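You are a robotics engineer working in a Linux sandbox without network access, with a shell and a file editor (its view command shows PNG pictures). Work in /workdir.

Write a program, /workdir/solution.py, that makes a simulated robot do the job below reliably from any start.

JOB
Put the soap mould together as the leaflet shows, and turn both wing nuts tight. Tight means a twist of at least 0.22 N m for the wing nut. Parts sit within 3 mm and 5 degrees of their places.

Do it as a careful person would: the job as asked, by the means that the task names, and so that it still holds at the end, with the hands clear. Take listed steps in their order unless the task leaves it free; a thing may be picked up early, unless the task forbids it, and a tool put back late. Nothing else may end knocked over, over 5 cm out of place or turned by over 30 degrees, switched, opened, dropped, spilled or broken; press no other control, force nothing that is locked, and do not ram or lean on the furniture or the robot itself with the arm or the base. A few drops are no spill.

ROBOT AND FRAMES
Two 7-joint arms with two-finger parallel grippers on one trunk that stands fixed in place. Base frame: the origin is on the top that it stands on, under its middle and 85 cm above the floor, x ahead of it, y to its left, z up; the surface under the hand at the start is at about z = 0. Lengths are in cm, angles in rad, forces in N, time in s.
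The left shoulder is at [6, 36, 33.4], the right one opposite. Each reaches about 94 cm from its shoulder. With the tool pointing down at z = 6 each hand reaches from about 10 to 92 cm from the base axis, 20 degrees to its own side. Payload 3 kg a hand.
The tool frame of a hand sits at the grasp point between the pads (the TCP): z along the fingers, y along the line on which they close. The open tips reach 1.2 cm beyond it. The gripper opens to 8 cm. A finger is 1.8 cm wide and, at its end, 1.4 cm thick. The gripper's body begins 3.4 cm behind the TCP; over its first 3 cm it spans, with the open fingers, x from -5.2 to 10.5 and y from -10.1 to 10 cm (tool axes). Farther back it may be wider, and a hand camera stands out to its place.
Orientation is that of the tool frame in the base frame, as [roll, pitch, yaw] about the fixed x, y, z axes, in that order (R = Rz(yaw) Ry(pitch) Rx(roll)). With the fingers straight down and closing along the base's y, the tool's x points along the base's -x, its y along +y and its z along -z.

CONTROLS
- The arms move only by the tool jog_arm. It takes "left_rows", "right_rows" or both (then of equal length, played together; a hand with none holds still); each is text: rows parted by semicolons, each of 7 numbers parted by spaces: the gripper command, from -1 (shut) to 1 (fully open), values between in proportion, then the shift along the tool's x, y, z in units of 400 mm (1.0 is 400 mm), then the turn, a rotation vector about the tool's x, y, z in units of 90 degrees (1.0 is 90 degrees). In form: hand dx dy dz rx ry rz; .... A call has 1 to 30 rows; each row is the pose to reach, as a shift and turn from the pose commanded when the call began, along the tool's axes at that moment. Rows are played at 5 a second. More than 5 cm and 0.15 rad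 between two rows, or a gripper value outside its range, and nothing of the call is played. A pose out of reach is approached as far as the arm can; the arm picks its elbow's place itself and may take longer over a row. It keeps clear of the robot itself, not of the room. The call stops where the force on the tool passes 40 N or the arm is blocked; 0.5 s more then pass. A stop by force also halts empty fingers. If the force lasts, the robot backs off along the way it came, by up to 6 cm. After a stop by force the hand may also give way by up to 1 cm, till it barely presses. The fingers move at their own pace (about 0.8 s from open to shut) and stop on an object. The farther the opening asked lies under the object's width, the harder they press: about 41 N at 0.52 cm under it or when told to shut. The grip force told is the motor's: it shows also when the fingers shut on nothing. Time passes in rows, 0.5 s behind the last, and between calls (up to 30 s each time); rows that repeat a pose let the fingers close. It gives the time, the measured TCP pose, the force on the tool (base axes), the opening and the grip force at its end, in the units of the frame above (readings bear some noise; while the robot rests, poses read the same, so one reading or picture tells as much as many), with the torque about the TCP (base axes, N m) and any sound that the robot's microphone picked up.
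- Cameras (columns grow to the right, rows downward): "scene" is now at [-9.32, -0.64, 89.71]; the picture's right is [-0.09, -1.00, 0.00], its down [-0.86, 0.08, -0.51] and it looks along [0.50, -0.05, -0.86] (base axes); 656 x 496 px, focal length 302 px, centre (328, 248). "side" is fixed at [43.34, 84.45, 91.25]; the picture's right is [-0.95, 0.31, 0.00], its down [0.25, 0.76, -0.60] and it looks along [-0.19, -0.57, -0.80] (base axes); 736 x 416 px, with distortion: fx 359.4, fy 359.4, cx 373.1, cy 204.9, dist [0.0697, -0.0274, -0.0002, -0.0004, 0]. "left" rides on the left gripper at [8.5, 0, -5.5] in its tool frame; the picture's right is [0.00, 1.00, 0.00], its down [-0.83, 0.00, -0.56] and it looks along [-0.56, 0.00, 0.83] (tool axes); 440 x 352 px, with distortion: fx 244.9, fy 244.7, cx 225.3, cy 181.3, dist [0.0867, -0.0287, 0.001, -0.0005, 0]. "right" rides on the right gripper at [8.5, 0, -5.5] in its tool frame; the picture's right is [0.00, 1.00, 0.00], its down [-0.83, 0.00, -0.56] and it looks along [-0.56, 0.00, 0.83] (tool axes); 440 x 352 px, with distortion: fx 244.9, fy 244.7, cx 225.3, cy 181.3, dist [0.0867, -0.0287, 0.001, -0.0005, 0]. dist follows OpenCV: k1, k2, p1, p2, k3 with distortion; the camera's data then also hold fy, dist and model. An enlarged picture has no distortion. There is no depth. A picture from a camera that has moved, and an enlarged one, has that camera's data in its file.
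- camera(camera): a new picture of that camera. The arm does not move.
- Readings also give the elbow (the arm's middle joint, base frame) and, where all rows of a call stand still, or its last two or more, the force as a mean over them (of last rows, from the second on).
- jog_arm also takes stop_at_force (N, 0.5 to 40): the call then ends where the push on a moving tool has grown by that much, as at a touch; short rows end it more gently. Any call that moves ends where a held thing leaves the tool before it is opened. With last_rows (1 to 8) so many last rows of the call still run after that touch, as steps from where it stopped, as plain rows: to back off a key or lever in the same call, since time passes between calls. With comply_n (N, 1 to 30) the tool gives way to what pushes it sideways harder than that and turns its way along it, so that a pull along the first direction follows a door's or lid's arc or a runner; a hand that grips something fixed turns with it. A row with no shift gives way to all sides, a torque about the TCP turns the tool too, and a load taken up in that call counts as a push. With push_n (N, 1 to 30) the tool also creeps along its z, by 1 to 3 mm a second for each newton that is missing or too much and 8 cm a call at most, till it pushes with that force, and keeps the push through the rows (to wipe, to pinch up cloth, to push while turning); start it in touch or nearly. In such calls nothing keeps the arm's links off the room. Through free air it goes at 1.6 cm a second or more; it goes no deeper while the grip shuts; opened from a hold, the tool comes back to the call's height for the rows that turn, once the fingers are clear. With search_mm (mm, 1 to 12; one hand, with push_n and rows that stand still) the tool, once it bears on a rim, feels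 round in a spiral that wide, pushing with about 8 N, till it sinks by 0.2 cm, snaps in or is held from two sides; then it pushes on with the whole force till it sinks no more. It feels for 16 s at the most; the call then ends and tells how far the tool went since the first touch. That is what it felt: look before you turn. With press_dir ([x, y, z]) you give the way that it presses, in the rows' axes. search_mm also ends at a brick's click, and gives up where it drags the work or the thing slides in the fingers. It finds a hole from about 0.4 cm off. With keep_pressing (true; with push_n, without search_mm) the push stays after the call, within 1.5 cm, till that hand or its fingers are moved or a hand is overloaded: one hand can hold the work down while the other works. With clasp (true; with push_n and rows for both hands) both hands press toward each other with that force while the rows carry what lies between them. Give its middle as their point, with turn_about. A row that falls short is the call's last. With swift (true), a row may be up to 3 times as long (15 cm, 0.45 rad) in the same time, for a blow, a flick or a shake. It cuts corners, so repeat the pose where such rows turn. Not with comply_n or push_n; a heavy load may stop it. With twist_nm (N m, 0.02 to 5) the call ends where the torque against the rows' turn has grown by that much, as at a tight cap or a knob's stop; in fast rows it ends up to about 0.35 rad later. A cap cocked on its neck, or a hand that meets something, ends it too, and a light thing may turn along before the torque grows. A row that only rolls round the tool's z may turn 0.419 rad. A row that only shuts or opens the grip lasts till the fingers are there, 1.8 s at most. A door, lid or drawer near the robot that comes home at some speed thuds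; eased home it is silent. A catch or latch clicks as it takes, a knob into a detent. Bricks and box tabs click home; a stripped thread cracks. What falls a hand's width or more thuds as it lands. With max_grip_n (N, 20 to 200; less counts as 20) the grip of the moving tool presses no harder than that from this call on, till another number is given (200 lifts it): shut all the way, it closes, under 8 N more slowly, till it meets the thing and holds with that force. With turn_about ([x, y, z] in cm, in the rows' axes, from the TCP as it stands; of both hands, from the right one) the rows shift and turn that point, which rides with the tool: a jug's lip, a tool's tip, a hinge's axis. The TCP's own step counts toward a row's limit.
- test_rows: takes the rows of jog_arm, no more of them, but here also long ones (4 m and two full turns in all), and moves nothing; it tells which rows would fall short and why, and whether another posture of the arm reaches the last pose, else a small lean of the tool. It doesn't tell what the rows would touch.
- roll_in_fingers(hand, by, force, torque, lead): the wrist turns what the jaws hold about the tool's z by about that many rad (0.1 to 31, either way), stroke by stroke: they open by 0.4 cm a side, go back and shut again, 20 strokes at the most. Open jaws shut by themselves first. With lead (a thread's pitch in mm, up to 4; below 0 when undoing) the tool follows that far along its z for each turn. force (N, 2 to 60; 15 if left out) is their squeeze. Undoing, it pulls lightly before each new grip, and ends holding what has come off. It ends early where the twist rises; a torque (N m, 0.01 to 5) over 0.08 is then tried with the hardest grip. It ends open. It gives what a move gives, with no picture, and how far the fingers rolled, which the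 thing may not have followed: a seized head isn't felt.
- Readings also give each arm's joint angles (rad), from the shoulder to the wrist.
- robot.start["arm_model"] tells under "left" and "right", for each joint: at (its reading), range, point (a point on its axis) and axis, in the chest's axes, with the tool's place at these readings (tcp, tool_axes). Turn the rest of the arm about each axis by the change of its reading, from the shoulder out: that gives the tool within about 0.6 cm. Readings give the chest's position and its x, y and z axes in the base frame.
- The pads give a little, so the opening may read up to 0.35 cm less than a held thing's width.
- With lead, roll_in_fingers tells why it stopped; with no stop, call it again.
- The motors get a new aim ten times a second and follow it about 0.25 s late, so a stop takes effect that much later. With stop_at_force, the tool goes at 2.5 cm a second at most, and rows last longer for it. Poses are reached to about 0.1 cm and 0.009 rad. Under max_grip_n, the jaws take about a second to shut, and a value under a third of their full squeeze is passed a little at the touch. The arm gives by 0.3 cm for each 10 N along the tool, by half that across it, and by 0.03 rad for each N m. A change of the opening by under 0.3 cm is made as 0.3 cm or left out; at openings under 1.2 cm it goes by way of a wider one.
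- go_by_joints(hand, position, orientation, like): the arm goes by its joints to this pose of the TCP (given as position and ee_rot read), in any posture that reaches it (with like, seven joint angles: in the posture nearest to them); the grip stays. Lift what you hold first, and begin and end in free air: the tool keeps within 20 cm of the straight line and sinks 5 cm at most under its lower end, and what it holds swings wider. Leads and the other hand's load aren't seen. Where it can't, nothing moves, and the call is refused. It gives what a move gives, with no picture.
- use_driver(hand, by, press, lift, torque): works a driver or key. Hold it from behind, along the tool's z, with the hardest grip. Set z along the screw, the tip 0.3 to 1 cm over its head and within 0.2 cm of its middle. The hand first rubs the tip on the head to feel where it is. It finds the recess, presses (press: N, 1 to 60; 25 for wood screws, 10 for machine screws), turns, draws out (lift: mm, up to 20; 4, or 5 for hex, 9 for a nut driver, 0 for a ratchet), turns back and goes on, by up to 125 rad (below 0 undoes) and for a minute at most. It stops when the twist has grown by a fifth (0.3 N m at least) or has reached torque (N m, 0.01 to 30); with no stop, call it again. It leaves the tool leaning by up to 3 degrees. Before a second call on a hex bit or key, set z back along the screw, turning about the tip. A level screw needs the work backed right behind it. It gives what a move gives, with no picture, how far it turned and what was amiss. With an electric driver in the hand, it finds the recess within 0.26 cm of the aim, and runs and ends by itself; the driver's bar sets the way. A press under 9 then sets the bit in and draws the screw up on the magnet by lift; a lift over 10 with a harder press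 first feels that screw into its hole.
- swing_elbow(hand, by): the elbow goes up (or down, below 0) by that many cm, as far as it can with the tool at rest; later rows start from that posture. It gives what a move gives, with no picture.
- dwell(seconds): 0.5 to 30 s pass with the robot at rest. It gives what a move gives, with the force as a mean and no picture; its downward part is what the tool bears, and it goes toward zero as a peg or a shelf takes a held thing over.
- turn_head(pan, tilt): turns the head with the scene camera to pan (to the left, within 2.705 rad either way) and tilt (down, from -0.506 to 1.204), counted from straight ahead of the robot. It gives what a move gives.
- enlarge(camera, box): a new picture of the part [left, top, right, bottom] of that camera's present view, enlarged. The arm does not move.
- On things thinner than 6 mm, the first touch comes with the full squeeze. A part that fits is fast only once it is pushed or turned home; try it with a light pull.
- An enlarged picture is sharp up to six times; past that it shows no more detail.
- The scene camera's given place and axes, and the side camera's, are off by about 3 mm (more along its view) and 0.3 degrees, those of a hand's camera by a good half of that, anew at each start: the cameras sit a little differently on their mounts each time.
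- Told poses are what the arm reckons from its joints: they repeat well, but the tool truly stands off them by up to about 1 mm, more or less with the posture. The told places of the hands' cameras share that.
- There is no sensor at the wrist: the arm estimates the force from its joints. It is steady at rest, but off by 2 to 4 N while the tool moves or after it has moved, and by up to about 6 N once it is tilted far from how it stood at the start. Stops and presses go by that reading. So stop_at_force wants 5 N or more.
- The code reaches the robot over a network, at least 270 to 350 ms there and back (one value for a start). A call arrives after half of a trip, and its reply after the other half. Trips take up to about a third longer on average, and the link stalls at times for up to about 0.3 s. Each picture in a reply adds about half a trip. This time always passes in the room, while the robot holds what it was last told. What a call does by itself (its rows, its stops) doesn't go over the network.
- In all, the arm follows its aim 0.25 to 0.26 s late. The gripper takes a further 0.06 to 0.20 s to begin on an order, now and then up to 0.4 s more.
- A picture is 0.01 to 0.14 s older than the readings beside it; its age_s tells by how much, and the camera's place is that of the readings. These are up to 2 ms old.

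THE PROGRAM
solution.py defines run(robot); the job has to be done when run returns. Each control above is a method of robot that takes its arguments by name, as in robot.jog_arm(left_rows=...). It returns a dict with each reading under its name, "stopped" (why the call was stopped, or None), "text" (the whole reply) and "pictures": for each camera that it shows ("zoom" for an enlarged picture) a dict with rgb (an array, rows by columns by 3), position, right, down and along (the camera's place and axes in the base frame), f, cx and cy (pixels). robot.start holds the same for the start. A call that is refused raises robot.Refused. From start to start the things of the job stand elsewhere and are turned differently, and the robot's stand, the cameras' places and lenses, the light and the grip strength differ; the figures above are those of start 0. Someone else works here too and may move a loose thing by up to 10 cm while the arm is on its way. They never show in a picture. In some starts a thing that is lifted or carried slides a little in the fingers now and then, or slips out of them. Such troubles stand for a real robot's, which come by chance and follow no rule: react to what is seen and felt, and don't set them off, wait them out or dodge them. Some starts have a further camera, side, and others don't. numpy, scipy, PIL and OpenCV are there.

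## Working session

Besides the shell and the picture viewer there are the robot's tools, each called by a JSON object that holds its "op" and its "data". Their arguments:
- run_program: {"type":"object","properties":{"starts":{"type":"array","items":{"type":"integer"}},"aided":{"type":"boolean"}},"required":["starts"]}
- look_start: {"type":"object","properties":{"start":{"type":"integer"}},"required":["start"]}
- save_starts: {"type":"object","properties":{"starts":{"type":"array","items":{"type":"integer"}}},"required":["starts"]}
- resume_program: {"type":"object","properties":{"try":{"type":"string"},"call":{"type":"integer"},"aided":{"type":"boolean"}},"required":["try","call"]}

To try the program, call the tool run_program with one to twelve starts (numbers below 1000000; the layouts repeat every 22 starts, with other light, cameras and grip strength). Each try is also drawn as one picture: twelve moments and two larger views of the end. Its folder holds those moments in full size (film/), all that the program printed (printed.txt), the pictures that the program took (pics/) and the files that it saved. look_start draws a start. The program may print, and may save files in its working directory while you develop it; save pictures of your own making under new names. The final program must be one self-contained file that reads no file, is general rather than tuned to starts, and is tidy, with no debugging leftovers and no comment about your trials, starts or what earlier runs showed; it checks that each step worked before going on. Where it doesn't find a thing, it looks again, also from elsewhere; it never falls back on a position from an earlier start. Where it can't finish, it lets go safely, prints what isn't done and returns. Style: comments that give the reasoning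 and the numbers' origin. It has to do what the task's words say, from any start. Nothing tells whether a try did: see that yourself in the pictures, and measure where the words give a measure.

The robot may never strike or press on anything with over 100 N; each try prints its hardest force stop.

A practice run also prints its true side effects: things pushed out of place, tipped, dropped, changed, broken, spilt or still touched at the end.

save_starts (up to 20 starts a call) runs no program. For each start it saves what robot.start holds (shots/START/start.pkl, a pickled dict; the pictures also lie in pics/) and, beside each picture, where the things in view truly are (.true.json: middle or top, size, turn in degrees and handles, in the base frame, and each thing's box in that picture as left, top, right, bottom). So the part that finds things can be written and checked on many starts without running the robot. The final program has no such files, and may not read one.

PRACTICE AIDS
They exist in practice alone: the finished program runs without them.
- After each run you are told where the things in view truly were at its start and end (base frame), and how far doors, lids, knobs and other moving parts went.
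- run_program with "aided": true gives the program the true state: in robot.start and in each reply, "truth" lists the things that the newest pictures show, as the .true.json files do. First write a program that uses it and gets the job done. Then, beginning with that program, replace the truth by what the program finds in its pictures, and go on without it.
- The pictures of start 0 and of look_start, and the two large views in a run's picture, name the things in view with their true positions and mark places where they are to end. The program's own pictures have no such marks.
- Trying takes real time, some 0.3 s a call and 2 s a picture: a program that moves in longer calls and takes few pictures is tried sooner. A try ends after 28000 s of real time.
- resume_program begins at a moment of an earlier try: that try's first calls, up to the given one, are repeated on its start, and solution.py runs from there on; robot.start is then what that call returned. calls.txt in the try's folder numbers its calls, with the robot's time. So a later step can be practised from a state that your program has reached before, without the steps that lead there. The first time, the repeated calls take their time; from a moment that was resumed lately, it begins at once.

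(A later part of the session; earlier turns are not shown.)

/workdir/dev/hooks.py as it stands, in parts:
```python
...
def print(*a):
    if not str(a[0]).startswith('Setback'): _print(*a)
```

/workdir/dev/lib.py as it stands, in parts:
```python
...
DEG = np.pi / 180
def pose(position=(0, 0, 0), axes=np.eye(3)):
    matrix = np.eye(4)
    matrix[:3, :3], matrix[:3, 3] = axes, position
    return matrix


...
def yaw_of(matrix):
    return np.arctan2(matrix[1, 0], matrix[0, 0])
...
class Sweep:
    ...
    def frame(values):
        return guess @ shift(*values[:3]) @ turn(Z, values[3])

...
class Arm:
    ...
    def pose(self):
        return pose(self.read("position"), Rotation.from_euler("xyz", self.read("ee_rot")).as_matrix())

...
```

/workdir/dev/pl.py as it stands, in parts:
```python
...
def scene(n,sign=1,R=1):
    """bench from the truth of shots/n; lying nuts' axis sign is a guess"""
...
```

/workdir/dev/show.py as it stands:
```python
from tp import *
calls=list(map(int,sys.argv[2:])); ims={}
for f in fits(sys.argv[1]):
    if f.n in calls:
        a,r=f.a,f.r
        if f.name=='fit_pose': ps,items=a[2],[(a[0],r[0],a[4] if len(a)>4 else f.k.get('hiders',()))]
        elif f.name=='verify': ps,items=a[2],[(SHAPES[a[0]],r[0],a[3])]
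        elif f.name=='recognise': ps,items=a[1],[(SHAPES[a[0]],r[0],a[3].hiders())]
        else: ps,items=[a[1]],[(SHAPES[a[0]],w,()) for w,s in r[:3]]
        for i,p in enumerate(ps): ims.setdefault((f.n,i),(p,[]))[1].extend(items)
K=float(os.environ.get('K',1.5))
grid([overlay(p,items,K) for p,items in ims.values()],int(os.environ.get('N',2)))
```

```bash
cd /workdir && cat > dev/q2.py <<'E'
from pl import *
for n in range(22):
    job,b=scene(n); s=f'{n:2d} base{b.frame[:2,3].round().astype(int).tolist()}'
    for p in b.parts:
        if not p.is_board:
            r=p.middle-b.frame[:3,3]
            if p.kind=='wing nut' or p.pose[2,2]<.9: s+=f" {p.kind[0]}({r[0]:.0f},{r[1]:.0f},{'U' if p.pose[2,2]>.9 else 'L'}{yaw_of(p.pose)/DEG:.0f})"
    print(s)
E
dev/py dev/q2.py; W=150 dev/lg 031_start1 0 80 | head; cat dev/src/35_search*
```

```text
 0 base[32, 3] w(-16,-9,L129) w(-15,-17,L-103)
 1 base[37, -2] w(6,-16,L-23) w(-12,-15,L2)
 2 base[37, 8] w(-12,-12,L-162) w(-16,-22,L-50)
 3 base[37, 3] c(-21,-13,L177) w(-14,-29,L-27) w(-15,-18,L22)
 4 base[32, 3] w(-16,-18,L177) w(-14,-10,L-102)
 5 base[37, -2] w(-18,-24,L171) w(-13,-8,L-8)
 6 base[37, 8] c(-21,-22,L53) w(-18,-19,L20) w(-12,-8,L-166)
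 7 base[37, -2] c(-20,-23,L100) w(-14,-6,U-90) w(-13,-15,L-136)
 8 base[37, 3] w(-14,-6,U-90) w(-15,-28,L78)
 9 base[37, -2] w(-17,-12,L84) w(-15,-28,L-59)
10 base[37, -2] w(-14,-6,U-90) w(-16,-13,L28)
11 base[37, 3] w(-13,-14,L-111) w(-15,-20,L77)
12 base[32, -2] w(-11,-11,L-71) w(-17,-12,L158)
13 base[37, -7] w(-15,-13,L-158) w(-12,-27,L96)
14 base[37, -2] w(-18,-17,L-68) w(-13,-21,L-124)
15 base[32, 3] w(-13,-27,L43) w(-17,-22,L53)
16 base[32, 3] w(-17,-11,L82) w(-13,-30,L-15)
17 base[37, -2] w(-18,-6,L6) w(-18,-20,L-93)
18 base[37, 3] w(-14,-6,U-90) w(-14,-13,U-90)
19 base[37, -2] w(-17,-25,L-69) w(-16,-16,L158)
20 base[32, 8] w(-18,-25,L-156) w(-14,-13,U-90)
21 base[32, -2] w(-15,-7,L-27) w(-13,-16,L-168)
 19 44.5 recognise -> 0.72 [-11.83 -29.09 0.94] r[ 0.4 0.2 92.2] 1.0s
 23 51.9 recognise -> 0.76 [-12.71 -7.74 0.89] r[ 0.1 -0.5 144.5] 1.5s
 27 59.5 recognise -> 0.77 [-13.58 9.34 0.89] r[ 0.2 0.1 90. ] 1.6s
 32 69.5 recognise -> 0.61 [ 6.38 -15.21 1.54] r[ 87.1 0.1 -23.9] 1.2s
 37 78.9 recognise -> 0.70 [-11.98 -13.76 1.59] r[89. -0.4 2.4] 1.2s
 47 100.1 take right side c0.6 at[-2.1 0. 4.65] w1.20 tilt 0->0 from [-3.62 17.72 1.21] r[0. 0. 0.4] to [5.8 0. 2.1] r[ 0. 0. -90.]
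 68 131.0 take right side c1.4 at[-2.1 0. 4.65] w1.20 tilt 0->0 from [-3.67 25.57 1.21] r[0. 0. 0.4] to [-5.8 0. 2.1] r[ 0. 0. 90.]
# ----------------------------------------------------------------------------
# Searching a picture for a shape
# ----------------------------------------------------------------------------

def directions(count):
    """Unit vectors spread evenly over the sphere (a golden spiral)."""
    z, angle = 1 - (2 * np.arange(count) + 1) / count, np.arange(count) * np.pi * (3 - np.sqrt(5))
    return np.c_[np.sqrt(1 - z * z) * np.cos(angle), np.sqrt(1 - z * z) * np.sin(angle), z]


VIEWS = directions(300)


@functools.cache
def templates(shape):
    """For each of VIEWS, points that show from there: 24 on edges that run lengthwise,
    24 on the other edges and 16 on faces."""
    def some(which, count):
        return np.flatnonzero(which)[np.linspace(0, which.sum() - 1, count).astype(int)]

    edges, spots = [], []
    for eye in shape.middle + 40 * VIEWS:
        facing = (shape.faces * (eye - shape.points)[:, None]).sum(2) > 0
        shown = (~shape.smooth | (facing[:, 0] != facing[:, 1])) & ~shape.hides(shape.points, eye)
        lengthwise = np.abs(shape.ways[:, 0]) > 0.8
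        edges.append(np.r_[some(shown & lengthwise, 24), some(shown & ~lengthwise, 24)])
        spots.append(some(~shape.hides(shape.spots, eye), 16))
    return np.array(edges), np.array(spots)


class Sweep:
    """A picture made ready for sliding one shape over it."""

    def __init__(self, picture, kind, point, reach, bench):
        self.picture, self.shape = picture, SHAPES.get(kind, BASE)
        likeness = picture.likeness(kind, picture.rgb) if kind in HUES else np.ones(picture.rgb.shape[:2])
        # Parts that are known already account for the edges and colours where they show.
        unknown = np.ones(picture.rgb.shape[:2], np.float32)
        for each in itertools.chain(*(part.boxes for part in bench.parts)):
            corners = picture.project(carry(each, CUBE.corners))
            cv2.fillConvexPoly(unknown, cv2.convexHull(np.int32(corners.round())), 0.2)
        # Coarse enough to forgive the steps between turns: 50 px for a nut, 115 for a side.
        self.shrink = min(1, (30 / self.shape.size + 4) / picture.scale(point))
        rgb, likeness, unknown = (cv2.resize(each, None, fx=self.shrink, fy=self.shrink, interpolation=cv2.INTER_AREA)
                                  for each in (picture.rgb, likeness, unknown))
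        # For 8 directions, how clear an edge lies across each within a pixel of every place.
        dx, dy = (cv2.Sobel(rgb, cv2.CV_32F, *order) / 4 for order in ((1, 0), (0, 1)))
        slopes = np.array([np.linalg.norm(np.cos(angle) * dx + np.sin(angle) * dy, axis=2)
                           for angle in np.arange(8) * np.pi / 8]) / (cv2.blur(rgb.mean(2), (5, 5)) + 25)
        slopes = np.maximum(0, slopes - 1.5 * np.roll(slopes, 4, 0) - 0.03)
        layers = [cv2.GaussianBlur(cv2.dilate(slope / (slope + 0.08), np.ones((3, 3))), (0, 0), 0.8) for slope in slopes]
        self.half = int(reach * self.shrink * picture.scale(point)) + 1
        self.width = 2 * self.half + 1
        layers = np.uint8(255 * np.array(layers + [likeness]) * cv2.erode(unknown, np.ones((3, 3))))
        layers = np.pad(layers, [(0, 0)] + [(self.width,) * 2] * 2)
        self.windows = np.lib.stride_tricks.sliding_window_view(layers, (self.width,) * 2, (1, 2))

    def slide(self, turns, point):
        """For each turn, the best score within reach of a point, and the ray to the shape's middle there."""
        picture, shape = self.picture, self.shape

        def pixels(points):
            return (picture.project(point + (points - shape.middle) @ turns.transpose(0, 2, 1)) + 0.5) * self.shrink - 0.5

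        def means(layers, places):
            corners = places.round().astype(int) + self.width - self.half
            columns, rows = np.clip(corners, 0, np.array(self.windows.shape[2:0:-1]) - 1).T
            return sum(self.windows[index].astype(np.uint16) for index in zip(layers.T, rows, columns)) / (255 * len(rows))

        edges, spots = (each[((picture.eye - point) @ turns @ VIEWS.T).argmax(1)] for each in templates(shape))
        places = pixels(shape.points[edges])
        along = pixels(shape.points[edges] + 0.01 * shape.ways[edges]) - places
        layers = (np.arctan2(along[..., 1], along[..., 0]) * 8 / np.pi + 4).round().astype(int) % 8
        # Long straight lines are everywhere: the ends and notches have to show as well.
        outline = np.sqrt(means(layers[:, :24], places[:, :24]) * means(layers[:, 24:], places[:, 24:]))
        colour = means(np.full(spots.shape, 8), pixels(shape.spots[spots]))
        scores = (outline * (0.3 + 0.7 * np.sqrt(colour))).reshape(len(turns), -1)
        moves = np.c_[np.divmod(scores.argmax(1), self.width)][:, ::-1] - self.half
        return scores.max(1), picture.rays(picture.project(point) + moves / self.shrink)


def turns_of(kind, ups):
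    """The ways for a part to lie with one of `ups`, in its own frame, upward.

    The yaws lie so close that none of its points is over 0.4 cm off the nearest.
    """
    if kind != "clamp block":
        ups = ups[ups[:, 1] >= 0]  # the others look the same after half a turn
    count = 72 if SHAPES[kind].size > 10 else 24
    level = Rotation.from_euler("zy", np.c_[-np.arctan2(ups[:, 1], ups[:, 0]), -np.arccos(ups[:, 2])]).as_matrix()
    yaws = Rotation.from_euler("z", np.arange(count)[:, None] * 2 * np.pi / count).as_matrix()
    return (yaws[:, None] @ level).reshape(-1, 3, 3)


def likely_turns(kind, resting):
    """The turns in which a part rests on a level top, or else those in which it may lean as well."""
    ups = np.r_[np.eye(3), -np.eye(3)] if resting else np.r_[np.eye(3), -np.eye(3), directions(200)]
    return turns_of(kind, ups[np.abs(ups[:, 0]) < 0.4] if SHAPES[kind].size > 10 else ups)


def sightings(kind, picture, bench):
    """Poses in which a wide picture may show a part that is not yet known, and their scores, the best first."""
    shape, turns = SHAPES[kind], likely_turns(kind, resting=True)
    rises = -((shape.corners - shape.middle) @ turns[:, 2].T).min(0)
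    sweep = Sweep(picture, kind, np.array([30, 0, 2]), 3.5, bench)
    tops = np.concatenate([bench.frame @ [BOARD, BASE.boxes[0]]]
                          + [part.boxes for part in bench.parts if part.seat is not None])
    solids = np.concatenate([bench.stand, bench.frame @ SURROUNDINGS, tops] + [part.boxes for part in bench.parts])
    found = []
    for x, y in itertools.product(np.arange(6, 60, 6), np.arange(-54, 55, 6)):
        # It may lie on the table, on the board or on what stands of the mould.
        below = tops[clearance(tops[:, None], box((x - 3, x + 3), (y - 3, y + 3), (0, 9))[None]) < 0]
        for floor in {0, *np.round(below[:, 2, 3] + np.abs(below[:, 2, :3]).sum(1), 1)}:
            point = np.array([x, y, floor + 1.2])
            if picture.shows(picture.project(point)):
                scores, rays = sweep.slide(turns, point)
                best = scores.argmax()
                middle = picture.eye + rays[best] * (floor + rises[best] - picture.eye[2]) / rays[best, 2]
                where = pose(middle, turns[best]) @ pose(-shape.middle)
                if clearance(where @ shape.boxes, solids) > -1:
                    found.append((scores[best], where, middle))
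    found.sort(key=lambda each: -each[0])
    found = [(score, where) for k, (score, where, middle) in enumerate(found)
             if all(np.linalg.norm((middle - better)[:2]) > 2 for _, _, better in found[:k])]
    fits = [(score, *verify(kind, where, [picture], bench.hiders())) for score, where in found[:10]]
    return sorted(((where, np.sqrt(score * support)) for score, where, support in fits), key=lambda fit: -fit[1])


def colour_support(kind, where, pictures, hiders):
    """How much the faces of a part that would show there have its colour (0 to 1)."""
    spots = carry(where, SHAPES[kind].spots)
    likeness = np.concatenate([picture.likeness(kind, picture.colours(picture.project(
        spots[picture.sees(spots, [(SHAPES[kind], where), *hiders])]))) for picture in pictures])
    return likeness.sum() / max(len(likeness), 5)


def verify(kind, guess, pictures, hiders, slack=(0.4, 0.4, 0.4, 0.1, 0.1, 0.1), reach=0.5, axes=np.eye(3)):
    """Fits a part to the pictures from a guess; tells how well its edges and colour agree."""
    where, support = fit_pose(SHAPES[kind], guess, pictures, slack, hiders, reach, axes)
    return where, support * min(1, 0.4 + 2 * colour_support(kind, where, pictures, hiders))


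def recognise(kind, pictures, point, bench):
    """The pose near a point that best fits close pictures from different sides, and how well."""
    shape, turns, hiders = SHAPES[kind], likely_turns(kind, resting=False), bench.hiders()
    scores, rays = map(np.array, zip(*[Sweep(picture, kind, point, 2.5, bench).slide(turns, point) for picture in pictures]))
    # The middle lies where the rays of the pictures come nearest to each other.
    square = np.eye(3) - rays[..., :, None] * rays[..., None, :]
    eyes = np.array([picture.eye for picture in pictures])[:, None, :, None]
    middles = np.linalg.solve(square.sum(0) + 0.01 * np.eye(3), (square @ eyes).sum(0) + 0.01 * point[:, None])
    sunk = -((shape.corners - shape.middle) @ turns[:, 2].T).min(0) - middles[:, 2, 0]
    score = scores.mean(0) - 0.1 * (np.linalg.norm(square @ (middles - eyes), axis=(2, 3)).max(0) + np.maximum(0, sunk))
    fits = []
    for _ in range(8):
        best = score.argmax()
        guess = pose(middles[best, :, 0], turns[best]) @ pose(-shape.middle)
        fits.append(verify(kind, guess, pictures, hiders))
        score[(turns * turns[best]).sum((1, 2)) > 1 + 2 * np.cos(12 * DEG)] = -1

    def evidence(fit):
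        """Counts the edges that show: seen from above, a board's plain edge would pass for its notched one."""
        return (fit[1] - 0.35) * sum(len(picture.edges_of(shape, fit[0], hiders)[0]) for picture in pictures) ** 0.7

    best = max(fits, key=evidence)[0] @ pose(shape.middle)
    fits += [verify(kind, best @ turn(axis, np.pi) @ pose(-shape.middle), pictures, hiders) for axis in (X, Y)]
    return max(fits, key=evidence)


def find_base(picture):
    """The mould's frame as one picture from high above tells it, and how well that fits."""
    turns = Rotation.from_euler("z", np.arange(-45, 46, 3)[:, None] * DEG).as_matrix()
    point = picture.eye * (1, 1, 0) + BASE.middle
    scores, rays = Sweep(picture, "base", point, 22, Bench()).slide(turns, point)
    ray = rays[scores.argmax()]
    guess = pose(picture.eye + ray * (point - picture.eye)[2] / ray[2], turns[scores.argmax()]) @ pose(-BASE.middle)
    return fit_pose(BASE, guess, [picture], (1, 1, 0.05, 0.001, 0.001, 0.05), reach=1)


def wood_hue(picture, frame):
    """The hue of the base's top, between its grooves."""
    spots = list(itertools.product((-7.2, -3, 3, 7.2), range(-10, 11, 2), [BASE_TOP]))
    return np.median(hue(picture.colours(picture.project(carry(frame, spots)))), 0)


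def fit_base(guess, pictures, hiders):
    """The mould's frame, and the camera's mount, from pictures taken with the hand turned differently."""
    def frame(values):
        return guess @ shift(*values[:3]) @ turn(Z, values[3])

    def seen_from(values):
        shifts = values[10:].reshape(-1, 3)
        return [shift(*moved) @ inv(picture.told @ from_step(values[4:10])) @ frame(values)
                for picture, moved in zip(pictures, shifts)]

    # The board lies flat on the table. The mount may be 2 mm and 0.2 degrees off, the arm 0.5 mm.
    slack = [1, 1, 0.05, 0.02] + [0.25] * 3 + [0.004] * 3 + [0.04] * (3 * len(pictures))
    values = fit_edges(BASE, pictures, seen_from, slack, hiders, reach=0.7)
    return frame(values), from_step(values[4:10])
```

```bash
cd /workdir && W=170 dev/lg 031_start1 215 306; P=. W=170 dev/lg 031_start1 276 296 | grep -v "fit_pose -> nut"
```

```text
 222 381.1 take left clamp block c2.0 at[0. 0. 4.5] w2.60 tilt -1->0 from [-12.75 -7.8 0.95] r[ 0.1 -0.5 144.9] to [-0. 11.45 2.7 ] r[ 0. 0. -90.]
 242 416.7 take left clamp block c1.9 at[-0.1 0. 5.09] w2.60 tilt 10->10 from [-13.73 9.27 0.94] r[ 0.2 0.1 90.4] to [ -0. -11.45 2.7 ] r[ 0. 0. 90.]
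 262 447.6 take left nut c6.3 at[0. 0.96 1.54] w4.10 tilt -29->60 from [-11.98 -13.81 1.73] r[89. -0.4 2.8] to [-0. 11.45 8.7 ] r[ 0. 0. 180.]
 266 457.2 recover SETBACK the nut is no longer where it was
 271 464.3 recognise -> 0.66 [-11.8 -13.82 1.61] r[88.2 16.1 2.2] 1.2s
 271 464.3 take left nut c8.3 at[-0.21 0.73 1.98] w4.05 tilt 38->-50 from [-11.8 -13.82 1.73] r[88.2 16.1 2.2] to [-0. 11.45 8.7 ] r[0. 0. 0.]
 289 496.7 recover SETBACK the nut is not in the fingers
 296 510.6 recognise -> 0.09 [-3.66 11.63 4.52] r[125.1 -27. 74.9] 1.1s
 306 532.1 recognise -> 0.27 [ 8.38 -3.06 3.64] r[ 28.9 35.8 -71.9] 1.2s
 276 474.6 . jog l [ 24.93 -17.46 4.83] F [ 1.4 3. -1.3] M [-0.16 -0.11 0.09] w 4.88 
 277 476.4 . jog l [ 25.03 -17.52 2.99] F [ 1. 2.1 -2.4] M [ 0. -0.13 0.19] w 4.88 {'stop_at_force': 8} 
 278 478.9 . jog l [ 25.02 -17.62 2.45] F [ 1. 2.2 -0.1] M [ 0.05 -0.11 0.12] w 4.88 {'stop_at_force': 8} 
 279 480.5 . jog l [ 25.05 -17.63 2.44] F [2. 1.1 1.7] M [-0.03 -0.02 0.11] w 3.96 
 280 482.0 . jog l [ 25. -17.53 4.37] F [ 1. 1. -2.8] M [ 0.07 -0.14 -0.06] w 3.96 
 280 482.0 put_in [-0. 11.45 8.7 ] r[0. 0. 0.]
 281 487.8 . go_ l [33.97 6.27 20.21] F [ 1.3 1.5 -0.2] M [-0.09 -0.02 -0.29] w 3.96 
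 282 489.2 . go_ l [36.59 10.37 13.66] F [ 2.3 1.9 -0.2] M [-0.15 -0.03 -0.15] w 3.96 
 283 489.2 look_at_hold -> [-0.02 0.05 -0.18 -0.32 0.01 0.08] 0.1s
 284 491.0 . jog l [36.59 10.4 13.24] F [ 3.2 1. -0.9] M [-0.14 0.04 -0.21] w 3.96 
 285 491.0 look_at_hold -> [-0.03 0.04 -0.19 -0.54 0.03 0.15] 0.0s
 285 491.0 fit_pose -> MOULD 0.64 [-0.03 -0.04 0.02] r[-0. 0.1 0.2] moved [-0.03 -0.04 0.02 -0.05 0.07 0.23] 0.1s
 286 492.9 . jog l [36.54 10.27 12.54] F [ 2. 1.1 -0.1] M [-0.06 0.2 -0.1 ] w 3.96 
 287 492.9 look_at_hold -> [-0.01 0.05 -0.18 -0.72 -0. 0.17] 0.1s
 287 492.9 fit_pose -> MOULD 0.61 [-0.03 -0.05 0.04] r[-0.1 0.1 0.2] moved [-0.03 -0.05 0.04 -0.06 0.06 0.24] 0.1s
 288 494.8 . jog l [36.58 10.32 12.06] F [ 3.3 0. -1. ] M [-0.13 0.15 -0.19] w 3.96 
 289 496.7 . jog l [36.45 10.37 10.63] F [4.6 3.1 0.4] M [ 0.04 -0.09 -0.03] w 1.38 {'stop_at_force': 8} stopped in row 5 (left hand): the held thing left the tool; the c
 289 496.7 lower -> -0.23 0.0s
 289 496.7 recover SETBACK the nut is not in the fingers
 290 498.6 . jog l [36.45 10.37 10.62] F [0.8 1.4 0.6] M [-0.01 -0.04 -0.05] w 2.19 
 291 500.0 . jog l [36.34 10.38 14.63] F [ 2.6 1.3 -1.2] M [-0.18 0. -0.34] w 2.19 
 292 502.4 . go_ l [33.8 6.19 20.77] F [ 1.6 -0.4 -1.5] M [-0.06 0.18 -0.2 ] w 2.19 
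 293 506.8 . go_ l [35.99 2.17 12.02] F [ 0. 2.1 -1.5] M [-0.25 -0.02 0.04] w 2.19 
 295 510.6 . go_ l [37.33 2.17 12.11] F [ 0.9 0.9 -1.6] M [ 0.08 0.09 -0.03] w 2.19 
 296 510.6 recognise nut [36.65 9.71 3. ]
 296 510.6 recognise -> 0.09 [-3.66 11.63 4.52] r[125.1 -27. 74.9] 1.1s
 296 510.6 fit_next STATE nut [ 0. 11.45 8.7 ]
```

```bash
cd /workdir && cat dev/src/30_vision* dev/src/55_eyes*
```

```text
# ----------------------------------------------------------------------------
# Pictures, and fitting a shape's edges to them
# ----------------------------------------------------------------------------

CUBE = Shape([slab((-1, 1), (-1, 1), (-1, 1))], 1)
# Hue is told as log(red / green) and log(blue / green), less those of the base's wood, which takes
# out the camera's cast. For each kind: its hue in light, in shade, and the spread about that line.
HUES = {"side": ((0, 0), (0.17, -0.33), 0.04), "long divider": ((-0.22, 0.33), (-0.07, 0.11), 0.04),
        "end": ((0.13, -0.02), (0.16, -0.14), 0.04), "cross divider": ((-0.8, 0.72), (-0.5, 0.53), 0.1),
        "clamp block": ((0.09, 0.1), (0.16, 0), 0.04), "wing nut": ((-0.24, 0.32), (-0.12, 0.22), 0.035)}


def hue(rgb):
    logs = np.log(rgb + 3)
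    return logs[..., ::2] - logs[..., 1:2]


class Picture:
    """An enlarged picture of a hand's camera; these have no distortion."""

    def __init__(self, shot, mount, fingers, wood=None):
        self.told = pose(shot["position"], Rotation.from_matrix(
            np.c_[shot["right"], shot["down"], shot["along"]]).as_matrix())
        self.camera = self.told @ mount
        self.focal, self.centre = shot["f"], np.array([shot["cx"], shot["cy"]]) - 0.5
        self.rgb = cv2.GaussianBlur(np.asarray(shot["rgb"], np.float32), (0, 0), 0.7)
        self.size = np.array(self.rgb.shape[1::-1])
        self.fingers = [(CUBE, finger) for finger in fingers]
        self.wood = wood

    @property
    def eye(self):
        return self.camera[:3, 3]

    def pixels(self, local):
        """Where points given in the camera's own frame show."""
        return self.focal * local[..., :2] / np.maximum(local[..., 2:], 0.5) + self.centre

    def project(self, points):
        return self.pixels(carry(inv(self.camera), points))

    def rays(self, pixels):
        return unit(np.insert((pixels - self.centre) / self.focal, 2, 1, axis=-1)) @ self.camera[:3, :3].T

    def scale(self, point):
        """Pixels for a cm at a point."""
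        return self.focal / max(carry(inv(self.camera), point)[2], 5)

    def shows(self, pixels):
        return ((pixels > 3) & (pixels < self.size - 4)).all(-1)

    def colours(self, pixels):
        if not pixels.size:
            return np.zeros((*pixels.shape[:-1], 3))
        flat = pixels.reshape(len(pixels), -1, 2).astype(np.float32)
        found = cv2.remap(self.rgb, flat, None, cv2.INTER_LINEAR, borderMode=cv2.BORDER_REPLICATE)
        return found.reshape(*pixels.shape[:-1], 3)

    def likeness(self, kind, rgb):
        """How much some colours are like those of a kind of part (0 to 1)."""
        lit, shaded, spread_ = map(np.array, HUES[kind])
        off, way = hue(rgb) - self.wood - lit, shaded - lit
        off -= np.clip(off @ way / (way @ way), 0, 1)[..., None] * way
        return np.exp(-0.5 * (off ** 2).sum(-1) / spread_ ** 2)

    def sees(self, points, hiders):
        """Which points are in the picture and behind none of `hiders`, pairs of shape and pose."""
        seen = self.shows(self.project(points))
        for shape, where in [*hiders, *self.fingers]:
            back = np.linalg.inv(where)
            seen[seen] = ~shape.hides(carry(back, points[seen]), carry(back, self.eye))
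        return seen

    def edges_of(self, shape, where, hiders):
        """The shape's edge points that show, and the direction across each in the picture."""
        facing = (shape.faces * (carry(inv(where), self.eye) - shape.points)[:, None]).sum(2) > 0
        index = np.flatnonzero(~shape.smooth | (facing[:, 0] != facing[:, 1]))
        index = index[self.sees(carry(where, shape.points[index]), [(shape, where), *hiders])]
        points = shape.points[index]
        along = unit(self.project(carry(where, points + 0.01 * shape.ways[index])) - self.project(carry(where, points)))
        return points, along[:, ::-1] * (-1, 1)

    def find_edges(self, pixels, across, reach):
        """How far across from each pixel the likeliest edge lies, and how clear it is (0 to 1)."""
        steps = np.arange(-np.ceil(reach) - 2, np.ceil(reach) + 3)
        aside = np.array([-2, 0, 2])[:, None, None] * (across[:, ::-1] * (-1, 1))[:, None, None]
        profile = self.colours(pixels[:, None, None] + aside + steps[:, None] * across[:, None, None]).mean(1)
        # Contrast counts against the brightness, so that edges in shade weigh the same.
        slope = np.linalg.norm(profile[:, 2:] - profile[:, :-2], axis=2) / (profile.mean((1, 2))[:, None] + 25)
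        before, peak, after = slope[:, :-2], slope[:, 1:-1], slope[:, 2:]
        offset = steps[2:-2] + np.clip(0.5 * (after - before) / np.maximum(2 * peak - before - after, 1e-6), -1, 1)
        clear = np.where((peak >= before) & (peak > after), np.clip((peak - 0.04) / (peak + 0.04), 0, 1), 0)
        best = np.arange(len(pixels)), (clear / (1 + (1.5 * offset / reach) ** 2)).argmax(1)
        return offset[best], clear[best]


def fit_edges(shape, pictures, seen_from, slack, hiders=(), reach=0.3):
    """Finds the values that lay a shape's edges on those in the pictures.

    `seen_from(values)` gives the shape's pose in each camera's frame; `slack` is how far each value
    may be expected to lie from zero, and `reach` how many cm the edges may be off at first.
    """
    slack = np.asarray(slack, float)
    values = np.zeros(len(slack))
    for narrow in (1, 0.6, 0.35, 0.2, 0.1):
        matches = []
        for picture, local in zip(pictures, seen_from(values)):
            where = picture.camera @ local
            scale = picture.scale(carry(where, shape.middle))
            points, across = picture.edges_of(shape, where, hiders)
            pixels, span = picture.pixels(carry(local, points)), max(2.0, narrow * reach * scale)
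            offset, clear = picture.find_edges(pixels, across, span)
            # Neighbours on an edge err together: a picture counts for 30 points at most.
            trust = clear / (0.4 + 0.01 * scale) ** 2 * min(1, 30 / max(len(points), 1))
            matches.append((points, across, (pixels * across).sum(1) + offset, trust, np.full(len(points), span / 3)))

        def misses(values):
            return np.concatenate([(picture.pixels(carry(local, points)) * across).sum(1) - found for
                                   picture, local, (points, across, found, _, _) in zip(pictures, seen_from(values), matches)])

        trust, tolerance = (np.concatenate([match[k] for match in matches]) for k in (3, 4))
        for loosen in (3, 1.5, 1):
            miss = misses(values)
            slopes = np.array([misses(values + 1e-4 * step) - miss for step in np.eye(len(values))]) / 1e-4
            weighted = slopes * trust / (1 + (miss / (loosen * tolerance)) ** 2)
            values = values - np.linalg.solve(weighted @ slopes.T + np.diag(slack ** -2), weighted @ miss + values / slack ** 2)
    return values


def fit_pose(shape, guess, pictures, slack, hiders=(), reach=0.3, axes=np.eye(3)):
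    """The pose near `guess` that fits the pictures, and how well they support it (0 to 1).

    `slack` is how far the guess may be off, along and about `axes`.
    """
    pivot = pose(carry(guess, shape.middle), axes)

    def placed(values):
        return pivot @ from_step(values[:6]) @ inv(pivot) @ guess

    # The arm stands up to 1 mm off, differently from one place to the next. The newest picture
    # rules, as the hand acts from there; the older ones may shift a little.
    def seen_from(values):
        shifts = np.r_[values[6:], 0, 0].reshape(-1, 2)
        return [shift(*moved) @ inv(picture.camera) @ placed(values) for picture, moved in zip(pictures, shifts)]

    values = fit_edges(shape, pictures, seen_from, [*slack] + [0.06] * (2 * len(pictures) - 2), hiders, reach)
    support = np.concatenate([edge_support(shape, picture.camera @ local, picture, hiders)
                              for picture, local in zip(pictures, seen_from(values))])
    return placed(values), support.sum() / max(len(support), 20)


def edge_support(shape, where, picture, hiders=()):
    """For each of a shape's edge points in view, how well an edge of the picture lies on it (0 to 1)."""
    points, across = picture.edges_of(shape, where, hiders)
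    near = 1 + 0.04 * picture.scale(carry(where, shape.middle))
    offset, clear = picture.find_edges(picture.project(carry(where, points)), across, near)
    return clear * np.clip(2 - 2 * np.abs(offset) / near, 0, 1)


# ----------------------------------------------------------------------------
# Looking
# ----------------------------------------------------------------------------

def zoom(arm, cut):
    return arm.robot.enlarge(camera=arm.side, box=np.round(cut).astype(int).tolist())["pictures"]["zoom"]


def as_picture(arm, shot):
    return Picture(shot, arm.mount, arm.pose @ hand_boxes(arm.width)[:6], arm.wood)


def snap(arm, points=None):
    """A picture of the arm's camera, enlarged so that it just takes in the points."""
    lens = arm.robot.start["pictures"][arm.side]
    size = np.array(lens["rgb"].shape[1::-1], float)
    middle, half = size / 2, size / 2
    if points is not None:
        local = carry(inv(arm.pose @ CAMERA), points)
        pixels = np.clip(lens["f"] * local[:, :2] / np.maximum(local[:, 2:], 1) + (lens["cx"], lens["cy"]), 0, size)
        half = size / 2 * max((np.ptp(pixels, axis=0) / size).max(), 1 / 6)  # sharp up to six times
        middle = np.clip((pixels.min(0) + pixels.max(0)) / 2, half, size - half)
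    return as_picture(arm, zoom(arm, np.r_[middle - half, middle + half]))


def mosaic(arm):
    """The camera's whole view at twice its detail, put together from four enlarged pictures."""
    lens = arm.robot.start["pictures"][arm.side]
    size = np.array(lens["rgb"].shape[1::-1])
    whole = {"rgb": np.zeros((*2 * size[::-1], 3), np.uint8), "f": 2 * lens["f"], "cx": 2 * lens["cx"], "cy": 2 * lens["cy"]}
    for corner in itertools.product((0, 0.48), repeat=2):
        tile = zoom(arm, np.r_[size * corner, size * np.add(corner, 0.52)])
        ratio = whole["f"] / tile["f"]
        origin = [whole[name] - 0.5 - ratio * (tile[name] - 0.5) for name in ("cx", "cy")]
        cv2.warpAffine(np.ascontiguousarray(tile["rgb"]), np.c_[ratio * np.eye(2), origin], (2 * size).tolist(),
                       whole["rgb"], cv2.INTER_LINEAR, cv2.BORDER_TRANSPARENT)
    return as_picture(arm, {**tile, **whole})


def around(point, radius):
    return point + radius * np.r_[np.eye(3), -np.eye(3)]


def go_look(arm, point, radius, unlike=(), yaw=None):
    """Brings the camera to a thing of that radius, to see it from another side than the eyes `unlike`."""
    arm.other.park()
    distance = 16 + radius  # the fingers, 10 cm ahead of the camera, stay well clear of it
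    leeway = min(0.4, 0.7 - radius / distance)
    options = []
    for heading, tilt, aside in itertools.product(
            np.arange(12) * 30 * DEG if yaw is None else [yaw], (0, 17 * DEG, 34 * DEG), (0, -leeway, leeway)):
        tool = from_above((0, 0, 0), heading, tilt)
        # The point lies a little above the picture's middle, clear of the fingers.
        tool[:3, 3] = point - carry(tool @ CAMERA, distance * unit(np.array([aside, -0.1, 1])))
        eye = carry(tool, CAMERA[:3, 3])
        parted = min([np.arccos(np.clip(unit(eye - point) @ unit(seen - point), -1, 1)) for seen in unlike] + [9])
        options.append((3 * max(0, 40 * DEG - parted) + 0.2 * abs(aside) + tilt ** 2 + 0.1 * gap(tool, arm.aim)[1], tool, eye))
    tools = np.array([tool for _, tool, _ in options])
    room = clearance(tools[:, None] @ arm.boxes(), arm.obstacles())
    ranked = []
    for (cost, tool, eye), free in zip(options, room):
        if free > 2:
            hidden = sum(shape.hides(carry(inv(where), around(point, 0.8)), carry(inv(where), eye)).mean()
                         for shape, where in arm.bench.hiders()[1:]
                         if np.linalg.norm(carry(where, shape.middle) - point) > 1.5)
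            ranked.append((cost + 2 * hidden + 0.3 * (4 - free), tool))
    ranked.sort(key=lambda option: option[0])
    best = (np.inf, None, None)
    for cost, tool in ranked:
        if cost + 0.3 > best[0]:
            break
        joints, strain = arm.posture(tool, arm.joints)
        if cost + strain < best[0] and arm.route(tool, joints):
            best = (cost + strain, tool, joints)
    if best[1] is None:
        raise Setback(f"the {arm.side} camera cannot get there")
    arm.travel(*best[1:])


def close_ups(arms, point, radius, unlike=()):
    """Two pictures of a place from different sides, by the first arm that gets there; or None."""
    for arm in arms:
        pictures = []
        try:
            for _ in range(2):
                go_look(arm, point, radius, [*unlike, *(picture.eye for picture in pictures)])
                pictures.append(snap(arm, around(point, radius + 1.5)))
            return pictures
        except Setback:
            continue
    return None


def overlook(arm, eye, yaw=0.0):
    """Brings the camera to a place, looking straight down."""
    arm.other.park()
    tool = from_above((0, 0, 0), yaw, np.arcsin(-CAMERA[0, 2]))
    tool[:3, 3] = eye - carry(tool, CAMERA[:3, 3])
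    arm.travel(tool)


def calibrate(arm, earlier=()):
    """Measures the base, and how the camera sits on the hand, by looking from three sides."""
    bench, pictures = arm.bench, list(earlier)
    for yaw in (0, -90 * DEG, 90 * DEG, 45 * DEG, -45 * DEG):
        if len(pictures) < 3 + len(earlier):
            try:
                go_look(arm, carry(bench.frame, BASE_TOP * Z), 14, yaw=yaw)
            except Setback:
                continue
            pictures.append(snap(arm, carry(bench.frame, BASE.corners * (1.15, 1.1, 0.3))))
    if len(pictures) < 2:
        raise Setback(f"the {arm.side} camera does not get a view of the base")
    bench.frame, arm.mount = fit_base(bench.frame, pictures, bench.hiders()[1:])
    for picture in pictures:
        picture.camera = picture.told @ arm.mount
    arm.wood = np.median([wood_hue(picture, bench.frame) for picture in pictures], 0)
```

```bash
cd /workdir && K=0.9 N=2 dev/py dev/show.py 031_start1 340
```

```text
(no output)
```

View /tmp/a.png

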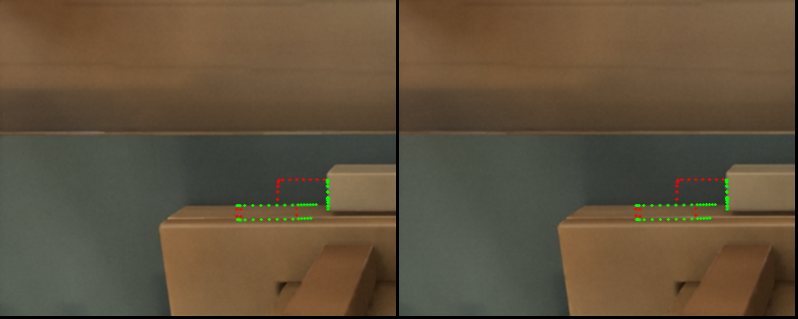

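```bash
cd /workdir && sed -n 1,200p dev/src/20_shapes* ; grep -n "^def \|^[A-Z]* =" dev/src/10_geo*; cat dev/ed.py
```

```text
# ----------------------------------------------------------------------------
# Shapes
# ----------------------------------------------------------------------------

def box(xs, ys, zs):
    """A box, as the matrix that maps the cube from -1 to 1 onto it."""
    low, high = np.array([sorted(xs), sorted(ys), sorted(zs)], float).T
    return pose((low + high) / 2, np.diag((high - low) / 2))


def post(x, y, radius, height):
    """Four boxes that make an eight-sided post round a cylinder."""
    arm = box((-radius, radius), (-0.42 * radius, 0.42 * radius), (0, height))
    return [shift(x, y) @ turn(Z, k * np.pi / 4) @ arm for k in range(4)]


def clearance(moving, fixed, far=4.0):
    """For each set of boxes in `moving`, its least gap to the boxes `fixed`, at most `far`.

    Two boxes are apart by at least the widest gap along a face's normal or across
    two of their edges (the separating axis theorem).
    """
    boxes = moving.reshape(-1, 4, 4)
    spans = [np.abs(each[:, :3, :3]).sum(2) for each in (boxes, fixed)]
    rough = np.abs(boxes[:, None, :3, 3] - fixed[:, :3, 3]) - spans[0][:, None] - spans[1]
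    mine, theirs = np.nonzero(rough.max(2) < far)
    a, b = (each[:, :3, :3].transpose(0, 2, 1) for each in (boxes[mine], fixed[theirs]))
    across = np.cross(unit(a)[:, :, None], unit(b)[:, None]).reshape(-1, 9, 3) + 1e-6 * Z
    ways = unit(np.concatenate([a, b, across], 1))
    offset = (boxes[mine, :3, 3] - fixed[theirs, :3, 3])[..., None]
    extent = np.abs(ways @ np.concatenate([a, b], 1).transpose(0, 2, 1)).sum(2)
    gaps = np.full(len(boxes), float(far))
    np.minimum.at(gaps, mine, (np.abs(ways @ offset)[..., 0] - extent).max(1))
    return gaps.reshape(moving.shape[:-2]).min(-1)


def prism(outline, axis, low, high):
    """A convex outline drawn out along an axis, as the corners of its two ends."""
    return np.array([np.insert(np.array(outline, float), axis, end, axis=1) for end in (low, high)])


def slab(xs, ys, zs):
    return prism([(xs[0], ys[0]), (xs[1], ys[0]), (xs[1], ys[1]), (xs[0], ys[1])], 2, *zs)


def rod(radius, low, high, y=0.0):
    angles = np.arange(24) * np.pi / 12
    return prism(np.c_[radius * np.cos(angles), y + radius * np.sin(angles)], 2, low, high)


def spread(length, spacing):
    """Shares of a length, about `spacing` apart and clear of its ends."""
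    count = max(1, round(length / spacing))
    return (np.arange(count) + 0.5) / count


class Shape:
    """A thing made of convex prisms, with points sown along its edges and over its faces."""

    def __init__(self, prisms, spacing, holes=(), boxes=None):
        self.prisms = prisms
        self.corners = np.concatenate([each.reshape(-1, 3) for each in prisms])
        self.low, self.high = self.corners.min(0), self.corners.max(0)
        self.middle = (self.low + self.high) / 2
        self.size = np.linalg.norm(self.high - self.low)
        self.boxes = np.array([box(*zip(self.low, self.high))] if boxes is None else boxes)
        planes = [self._planes(each) for each in prisms]
        self.planes = np.concatenate(planes)
        self.firsts = np.cumsum([0] + [len(each) for each in planes[:-1]])

        edges = np.concatenate([self._edges(each, spacing) for each in prisms])
        points, ways, faces, smooth = edges[:, :3], edges[:, 3:6], edges[:, 6:9], edges[:, 12] > 0
        # Where prisms join flush there is no edge: the material fills half the way round, or all.
        angles = (np.arange(24)[:, None, None] + 0.5) * np.pi / 12
        ring = points + 0.02 * (np.cos(angles) * faces + np.sin(angles) * np.cross(ways, faces))
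        filled = sum(self.holds(each).astype(int) for each in ring)
        keep = np.where(smooth, filled < 14, (np.abs(filled - 12) > 1) & (filled < 23))
        edges[filled > 13, 6:12] = 0  # a hollow edge is never an outline
        rims = [self._edges(each, spacing) for each in holes]
        rims = [np.c_[rim[:, :6], np.zeros((len(rim), 7))][rim[:, 12] == 0] for rim in rims]
        edges = np.concatenate([edges[keep]] + rims)
        self.points, self.ways, self.smooth = edges[:, :3], edges[:, 3:6], edges[:, 12] > 0
        self.faces = edges[:, 6:12].reshape(-1, 2, 3)

        spots = np.concatenate([self._spots(each, plane, 2 * spacing) for each, plane in zip(prisms, planes)])
        self.spots = spots[~self.holds(spots)]

    @staticmethod
    def _planes(corners):
        """Outward normals and offsets: first of the sides, then of the two ends."""
        axis = unit(corners[1, 0] - corners[0, 0])
        normals = np.r_[unit(np.cross(np.roll(corners[0], -1, 0) - corners[0], axis)), [-axis, axis]]
        anchors = np.r_[corners[0], corners[:, 0]]
        normals *= np.sign(((anchors - corners.mean((0, 1))) * normals).sum(1))[:, None]
        return np.c_[normals, -(normals * anchors).sum(1)]

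    @classmethod
    def _edges(cls, corners, spacing):
        """Rows of: point, way, the normals of the two faces, whether it only stands for a curve."""
        normals, count = cls._planes(corners)[:, :3], corners.shape[1]
        lines = [(corners[0, k], corners[1, k], k, (k - 1) % count, count > 12) for k in range(count)]
        lines += [(corners[end, k], corners[end, (k + 1) % count], k, count + end, False)
                  for k in range(count) for end in (0, 1)]
        return np.array([np.r_[a + share * (b - a), unit(b - a), normals[one], normals[other], smooth]
                         for a, b, one, other, smooth in lines if count > 12 or np.linalg.norm(b - a) > 0.3
                         for share in spread(np.linalg.norm(b - a), spacing)])

    @staticmethod
    def _spots(corners, planes, spacing):
        """Points just off the faces."""
        count = corners.shape[1]
        spots = [end.mean(0) + share * (corner - end.mean(0)) + 0.01 * plane[:3]
                 for end, plane in zip(corners, planes[count:])
                 for corner in end[::1 + count // 8] for share in (0.3, 0.65)]
        for k in range(0, count, 1 + count // 12):
            along, up = corners[0, (k + 1) % count] - corners[0, k], corners[1, k] - corners[0, k]
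            spots += [corners[0, k] + a * along + b * up + 0.01 * planes[k, :3]
                      for a in spread(np.linalg.norm(along), spacing) for b in spread(np.linalg.norm(up), spacing)]
        return np.array(spots)

    def holds(self, points):
        depth = points @ self.planes[:, :3].T + self.planes[:, 3]
        return (np.maximum.reduceat(depth, self.firsts, axis=-1) < 0).any(-1)

    def hides(self, points, eye):
        """Which points the shape hides from an eye, all in its own frame."""
        points = points + 0.03 * unit(eye - points)
        start = points @ self.planes[:, :3].T + self.planes[:, 3]
        rate = (eye - points) @ self.planes[:, :3].T + 1e-12
        share = -start / rate
        enter = np.maximum.reduceat(np.where(rate < 0, share, 0), self.firsts, axis=-1)
        leave = np.minimum.reduceat(np.where(rate > 0, share, 1), self.firsts, axis=-1)
        return (np.maximum(enter, 0) < np.minimum(leave, 1)).any(-1)


def board(length, thickness, height, notches, upward):
    """A board standing on z = 0 along x; `notches` gives the middle and width of each."""
    depth, bevel = 2.25, 0.2
    stops = [-length / 2] + [x + side * width / 2 for x, width in notches for side in (-1, 1)] + [length / 2]
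    outlines = [[(-length / 2, 0), (length / 2, 0), (length / 2, height - depth), (-length / 2, height - depth)]]
    for left, right in zip(stops[::2], stops[1::2]):
        outlines.append([(left, height - depth), (right, height - depth)]
                        + ([(right, height - bevel), (right - bevel, height)] if right < stops[-1] else [(right, height)])
                        + ([(left + bevel, height), (left, height - bevel)] if left > stops[0] else [(left, height)]))
    return Shape([prism([(x, z if upward else height - z) for x, z in outline], 1, -thickness / 2, thickness / 2)
                  for outline in outlines], 0.5)


# The kit, as measured in enlarged pictures. Every part stands on z = 0 as it does in the mould.
THIN, THICK = 0.52, 1.32  # widths of the notches and grooves: 0.12 over the boards
BOARD_TOP, GROOVE_FLOOR, BASE_TOP, MOULD_TOP = 0.9, 2.1, 2.7, 7.1
SIDE_X, END_Y, CELL_Y, STUD_Y = 5.8, 8.9, 4.25, 11.45
STUD_TOP, THREAD_TOP, BLOCK_TOP, PITCH = 9.6, 8.7, 8.1, 0.1

CELL_NOTCHES = [(-CELL_Y, THIN), (0, THIN), (CELL_Y, THIN)]
NUT_ROLL = 16 * DEG  # a lying nut rolls this far, till the tip of one wing is down
WING = np.array([(0.74, 0.25), (1.87, 0.7), (2.07, 1.9), (1.42, 2.07), (0.7, 1.23)])
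SHAPES = {
    "side": board(21, 1.2, 5, [(-END_Y, THICK), *CELL_NOTCHES, (END_Y, THICK)], True),
    "long divider": board(16.3, 0.4, 5, CELL_NOTCHES, True),
    "end": board(15, 1.2, 4.4, [(-SIDE_X, THICK), (SIDE_X, THICK)], False),
    "cross divider": board(15, 0.4, 4.4, [(-SIDE_X, THICK), (0, THIN), (SIDE_X, THICK)], False),
    "clamp block": Shape([slab((-1.8, 1.8), (-1.3, 1.3), (0, 5.4)), slab((1.8, 3.1), (-1.3, 1.3), (4.4, 5.4))],
                         0.3, holes=[rod(0.39, 0, 5.4)],
                         boxes=[box((-1.8, 1.8), (-1.3, 1.3), (0, 5.4)), box((1.8, 3.1), (-1.3, 1.3), (4.4, 5.4))]),
    "wing nut": Shape([rod(0.8, 0, 1.2), prism(WING, 1, -0.16, 0.16), prism(WING * (-1, 1), 1, -0.16, 0.16)],
                      0.17, holes=[rod(0.35, 0, 1.2)],
                      boxes=[box((-0.8, 0.8), (-0.8, 0.8), (0, 1.2)), box((-1.9, 1.9), (-0.16, 0.16), (0.4, 1.5))]
                      + [box((way * 1.15, way * 2.07), (-0.16, 0.16), (0.7, 2.07)) for way in (1, -1)]),
}


def base_shape():
    """The base with its grooves and studs. Its frame, on the table under the base's middle with
    y through the studs and x away from the robot, is the frame of the mould."""
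    strips = [(-8, -SIDE_X - THICK / 2, 0), (-SIDE_X - THICK / 2, -SIDE_X + THICK / 2, 10.56),
              (-SIDE_X + THICK / 2, -THIN / 2, 0)]
    strips += [(-THIN / 2, THIN / 2, 8.21)] + [(-high, -low, groove) for low, high, groove in strips]
    prisms = [slab((-8, 8), (-13.4, 13.4), (BOARD_TOP, GROOVE_FLOOR))]
    for low, high, groove in strips:
        prisms += [slab((low, high), ys, (GROOVE_FLOOR, BASE_TOP))
                   for ys in ([(-13.4, -groove), (groove, 13.4)] if groove else [(-13.4, 13.4)])]
    prisms += [rod(0.3, BASE_TOP, STUD_TOP, y) for y in (-STUD_Y, STUD_Y)]
    studs = [box((-0.3, 0.3), (y - 0.3, y + 0.3), (BASE_TOP, STUD_TOP)) for y in (-STUD_Y, STUD_Y)]
    return Shape(prisms, 0.6, boxes=[box((-8, 8), (-13.4, 13.4), (0, BASE_TOP))] + studs)


BASE = base_shape()


8:DEG = np.pi / 180
11:def pose(position=(0, 0, 0), axes=np.eye(3)):
17:def shift(x=0.0, y=0.0, z=0.0):
21:def turn(axis, angle=1.0):
25:def inv(matrix):
29:def carry(matrix, points):
34:def unit(vectors):
38:def step_of(matrix):
43:def from_step(step):
47:def gap(a, b):
53:def between(a, b, share):
57:def lifted(matrix, height):
61:def tool_pose(position, closing, pointing):
67:def from_above(position, yaw, tilt=0.0):
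72:def yaw_of(matrix):
import glob
def sub(f,a,b):
    f=glob.glob(f'/workdir/dev/src/{f}*')[0]; s=open(f).read(); assert s.count(a)==1,(f,s.count(a),a); open(f,'w').write(s.replace(a,b))
def cut(f,a,b,new):
    """replace from the start of a up to the start of b (None: end of file)"""
    f=glob.glob(f'/workdir/dev/src/{f}*')[0]; s=open(f).read(); assert s.count(a)==1,(f,s.count(a),a); i=s.index(a); j=len(s) if b is None else s.index(b,i); open(f,'w').write(s[:i]+new+s[j:])
```

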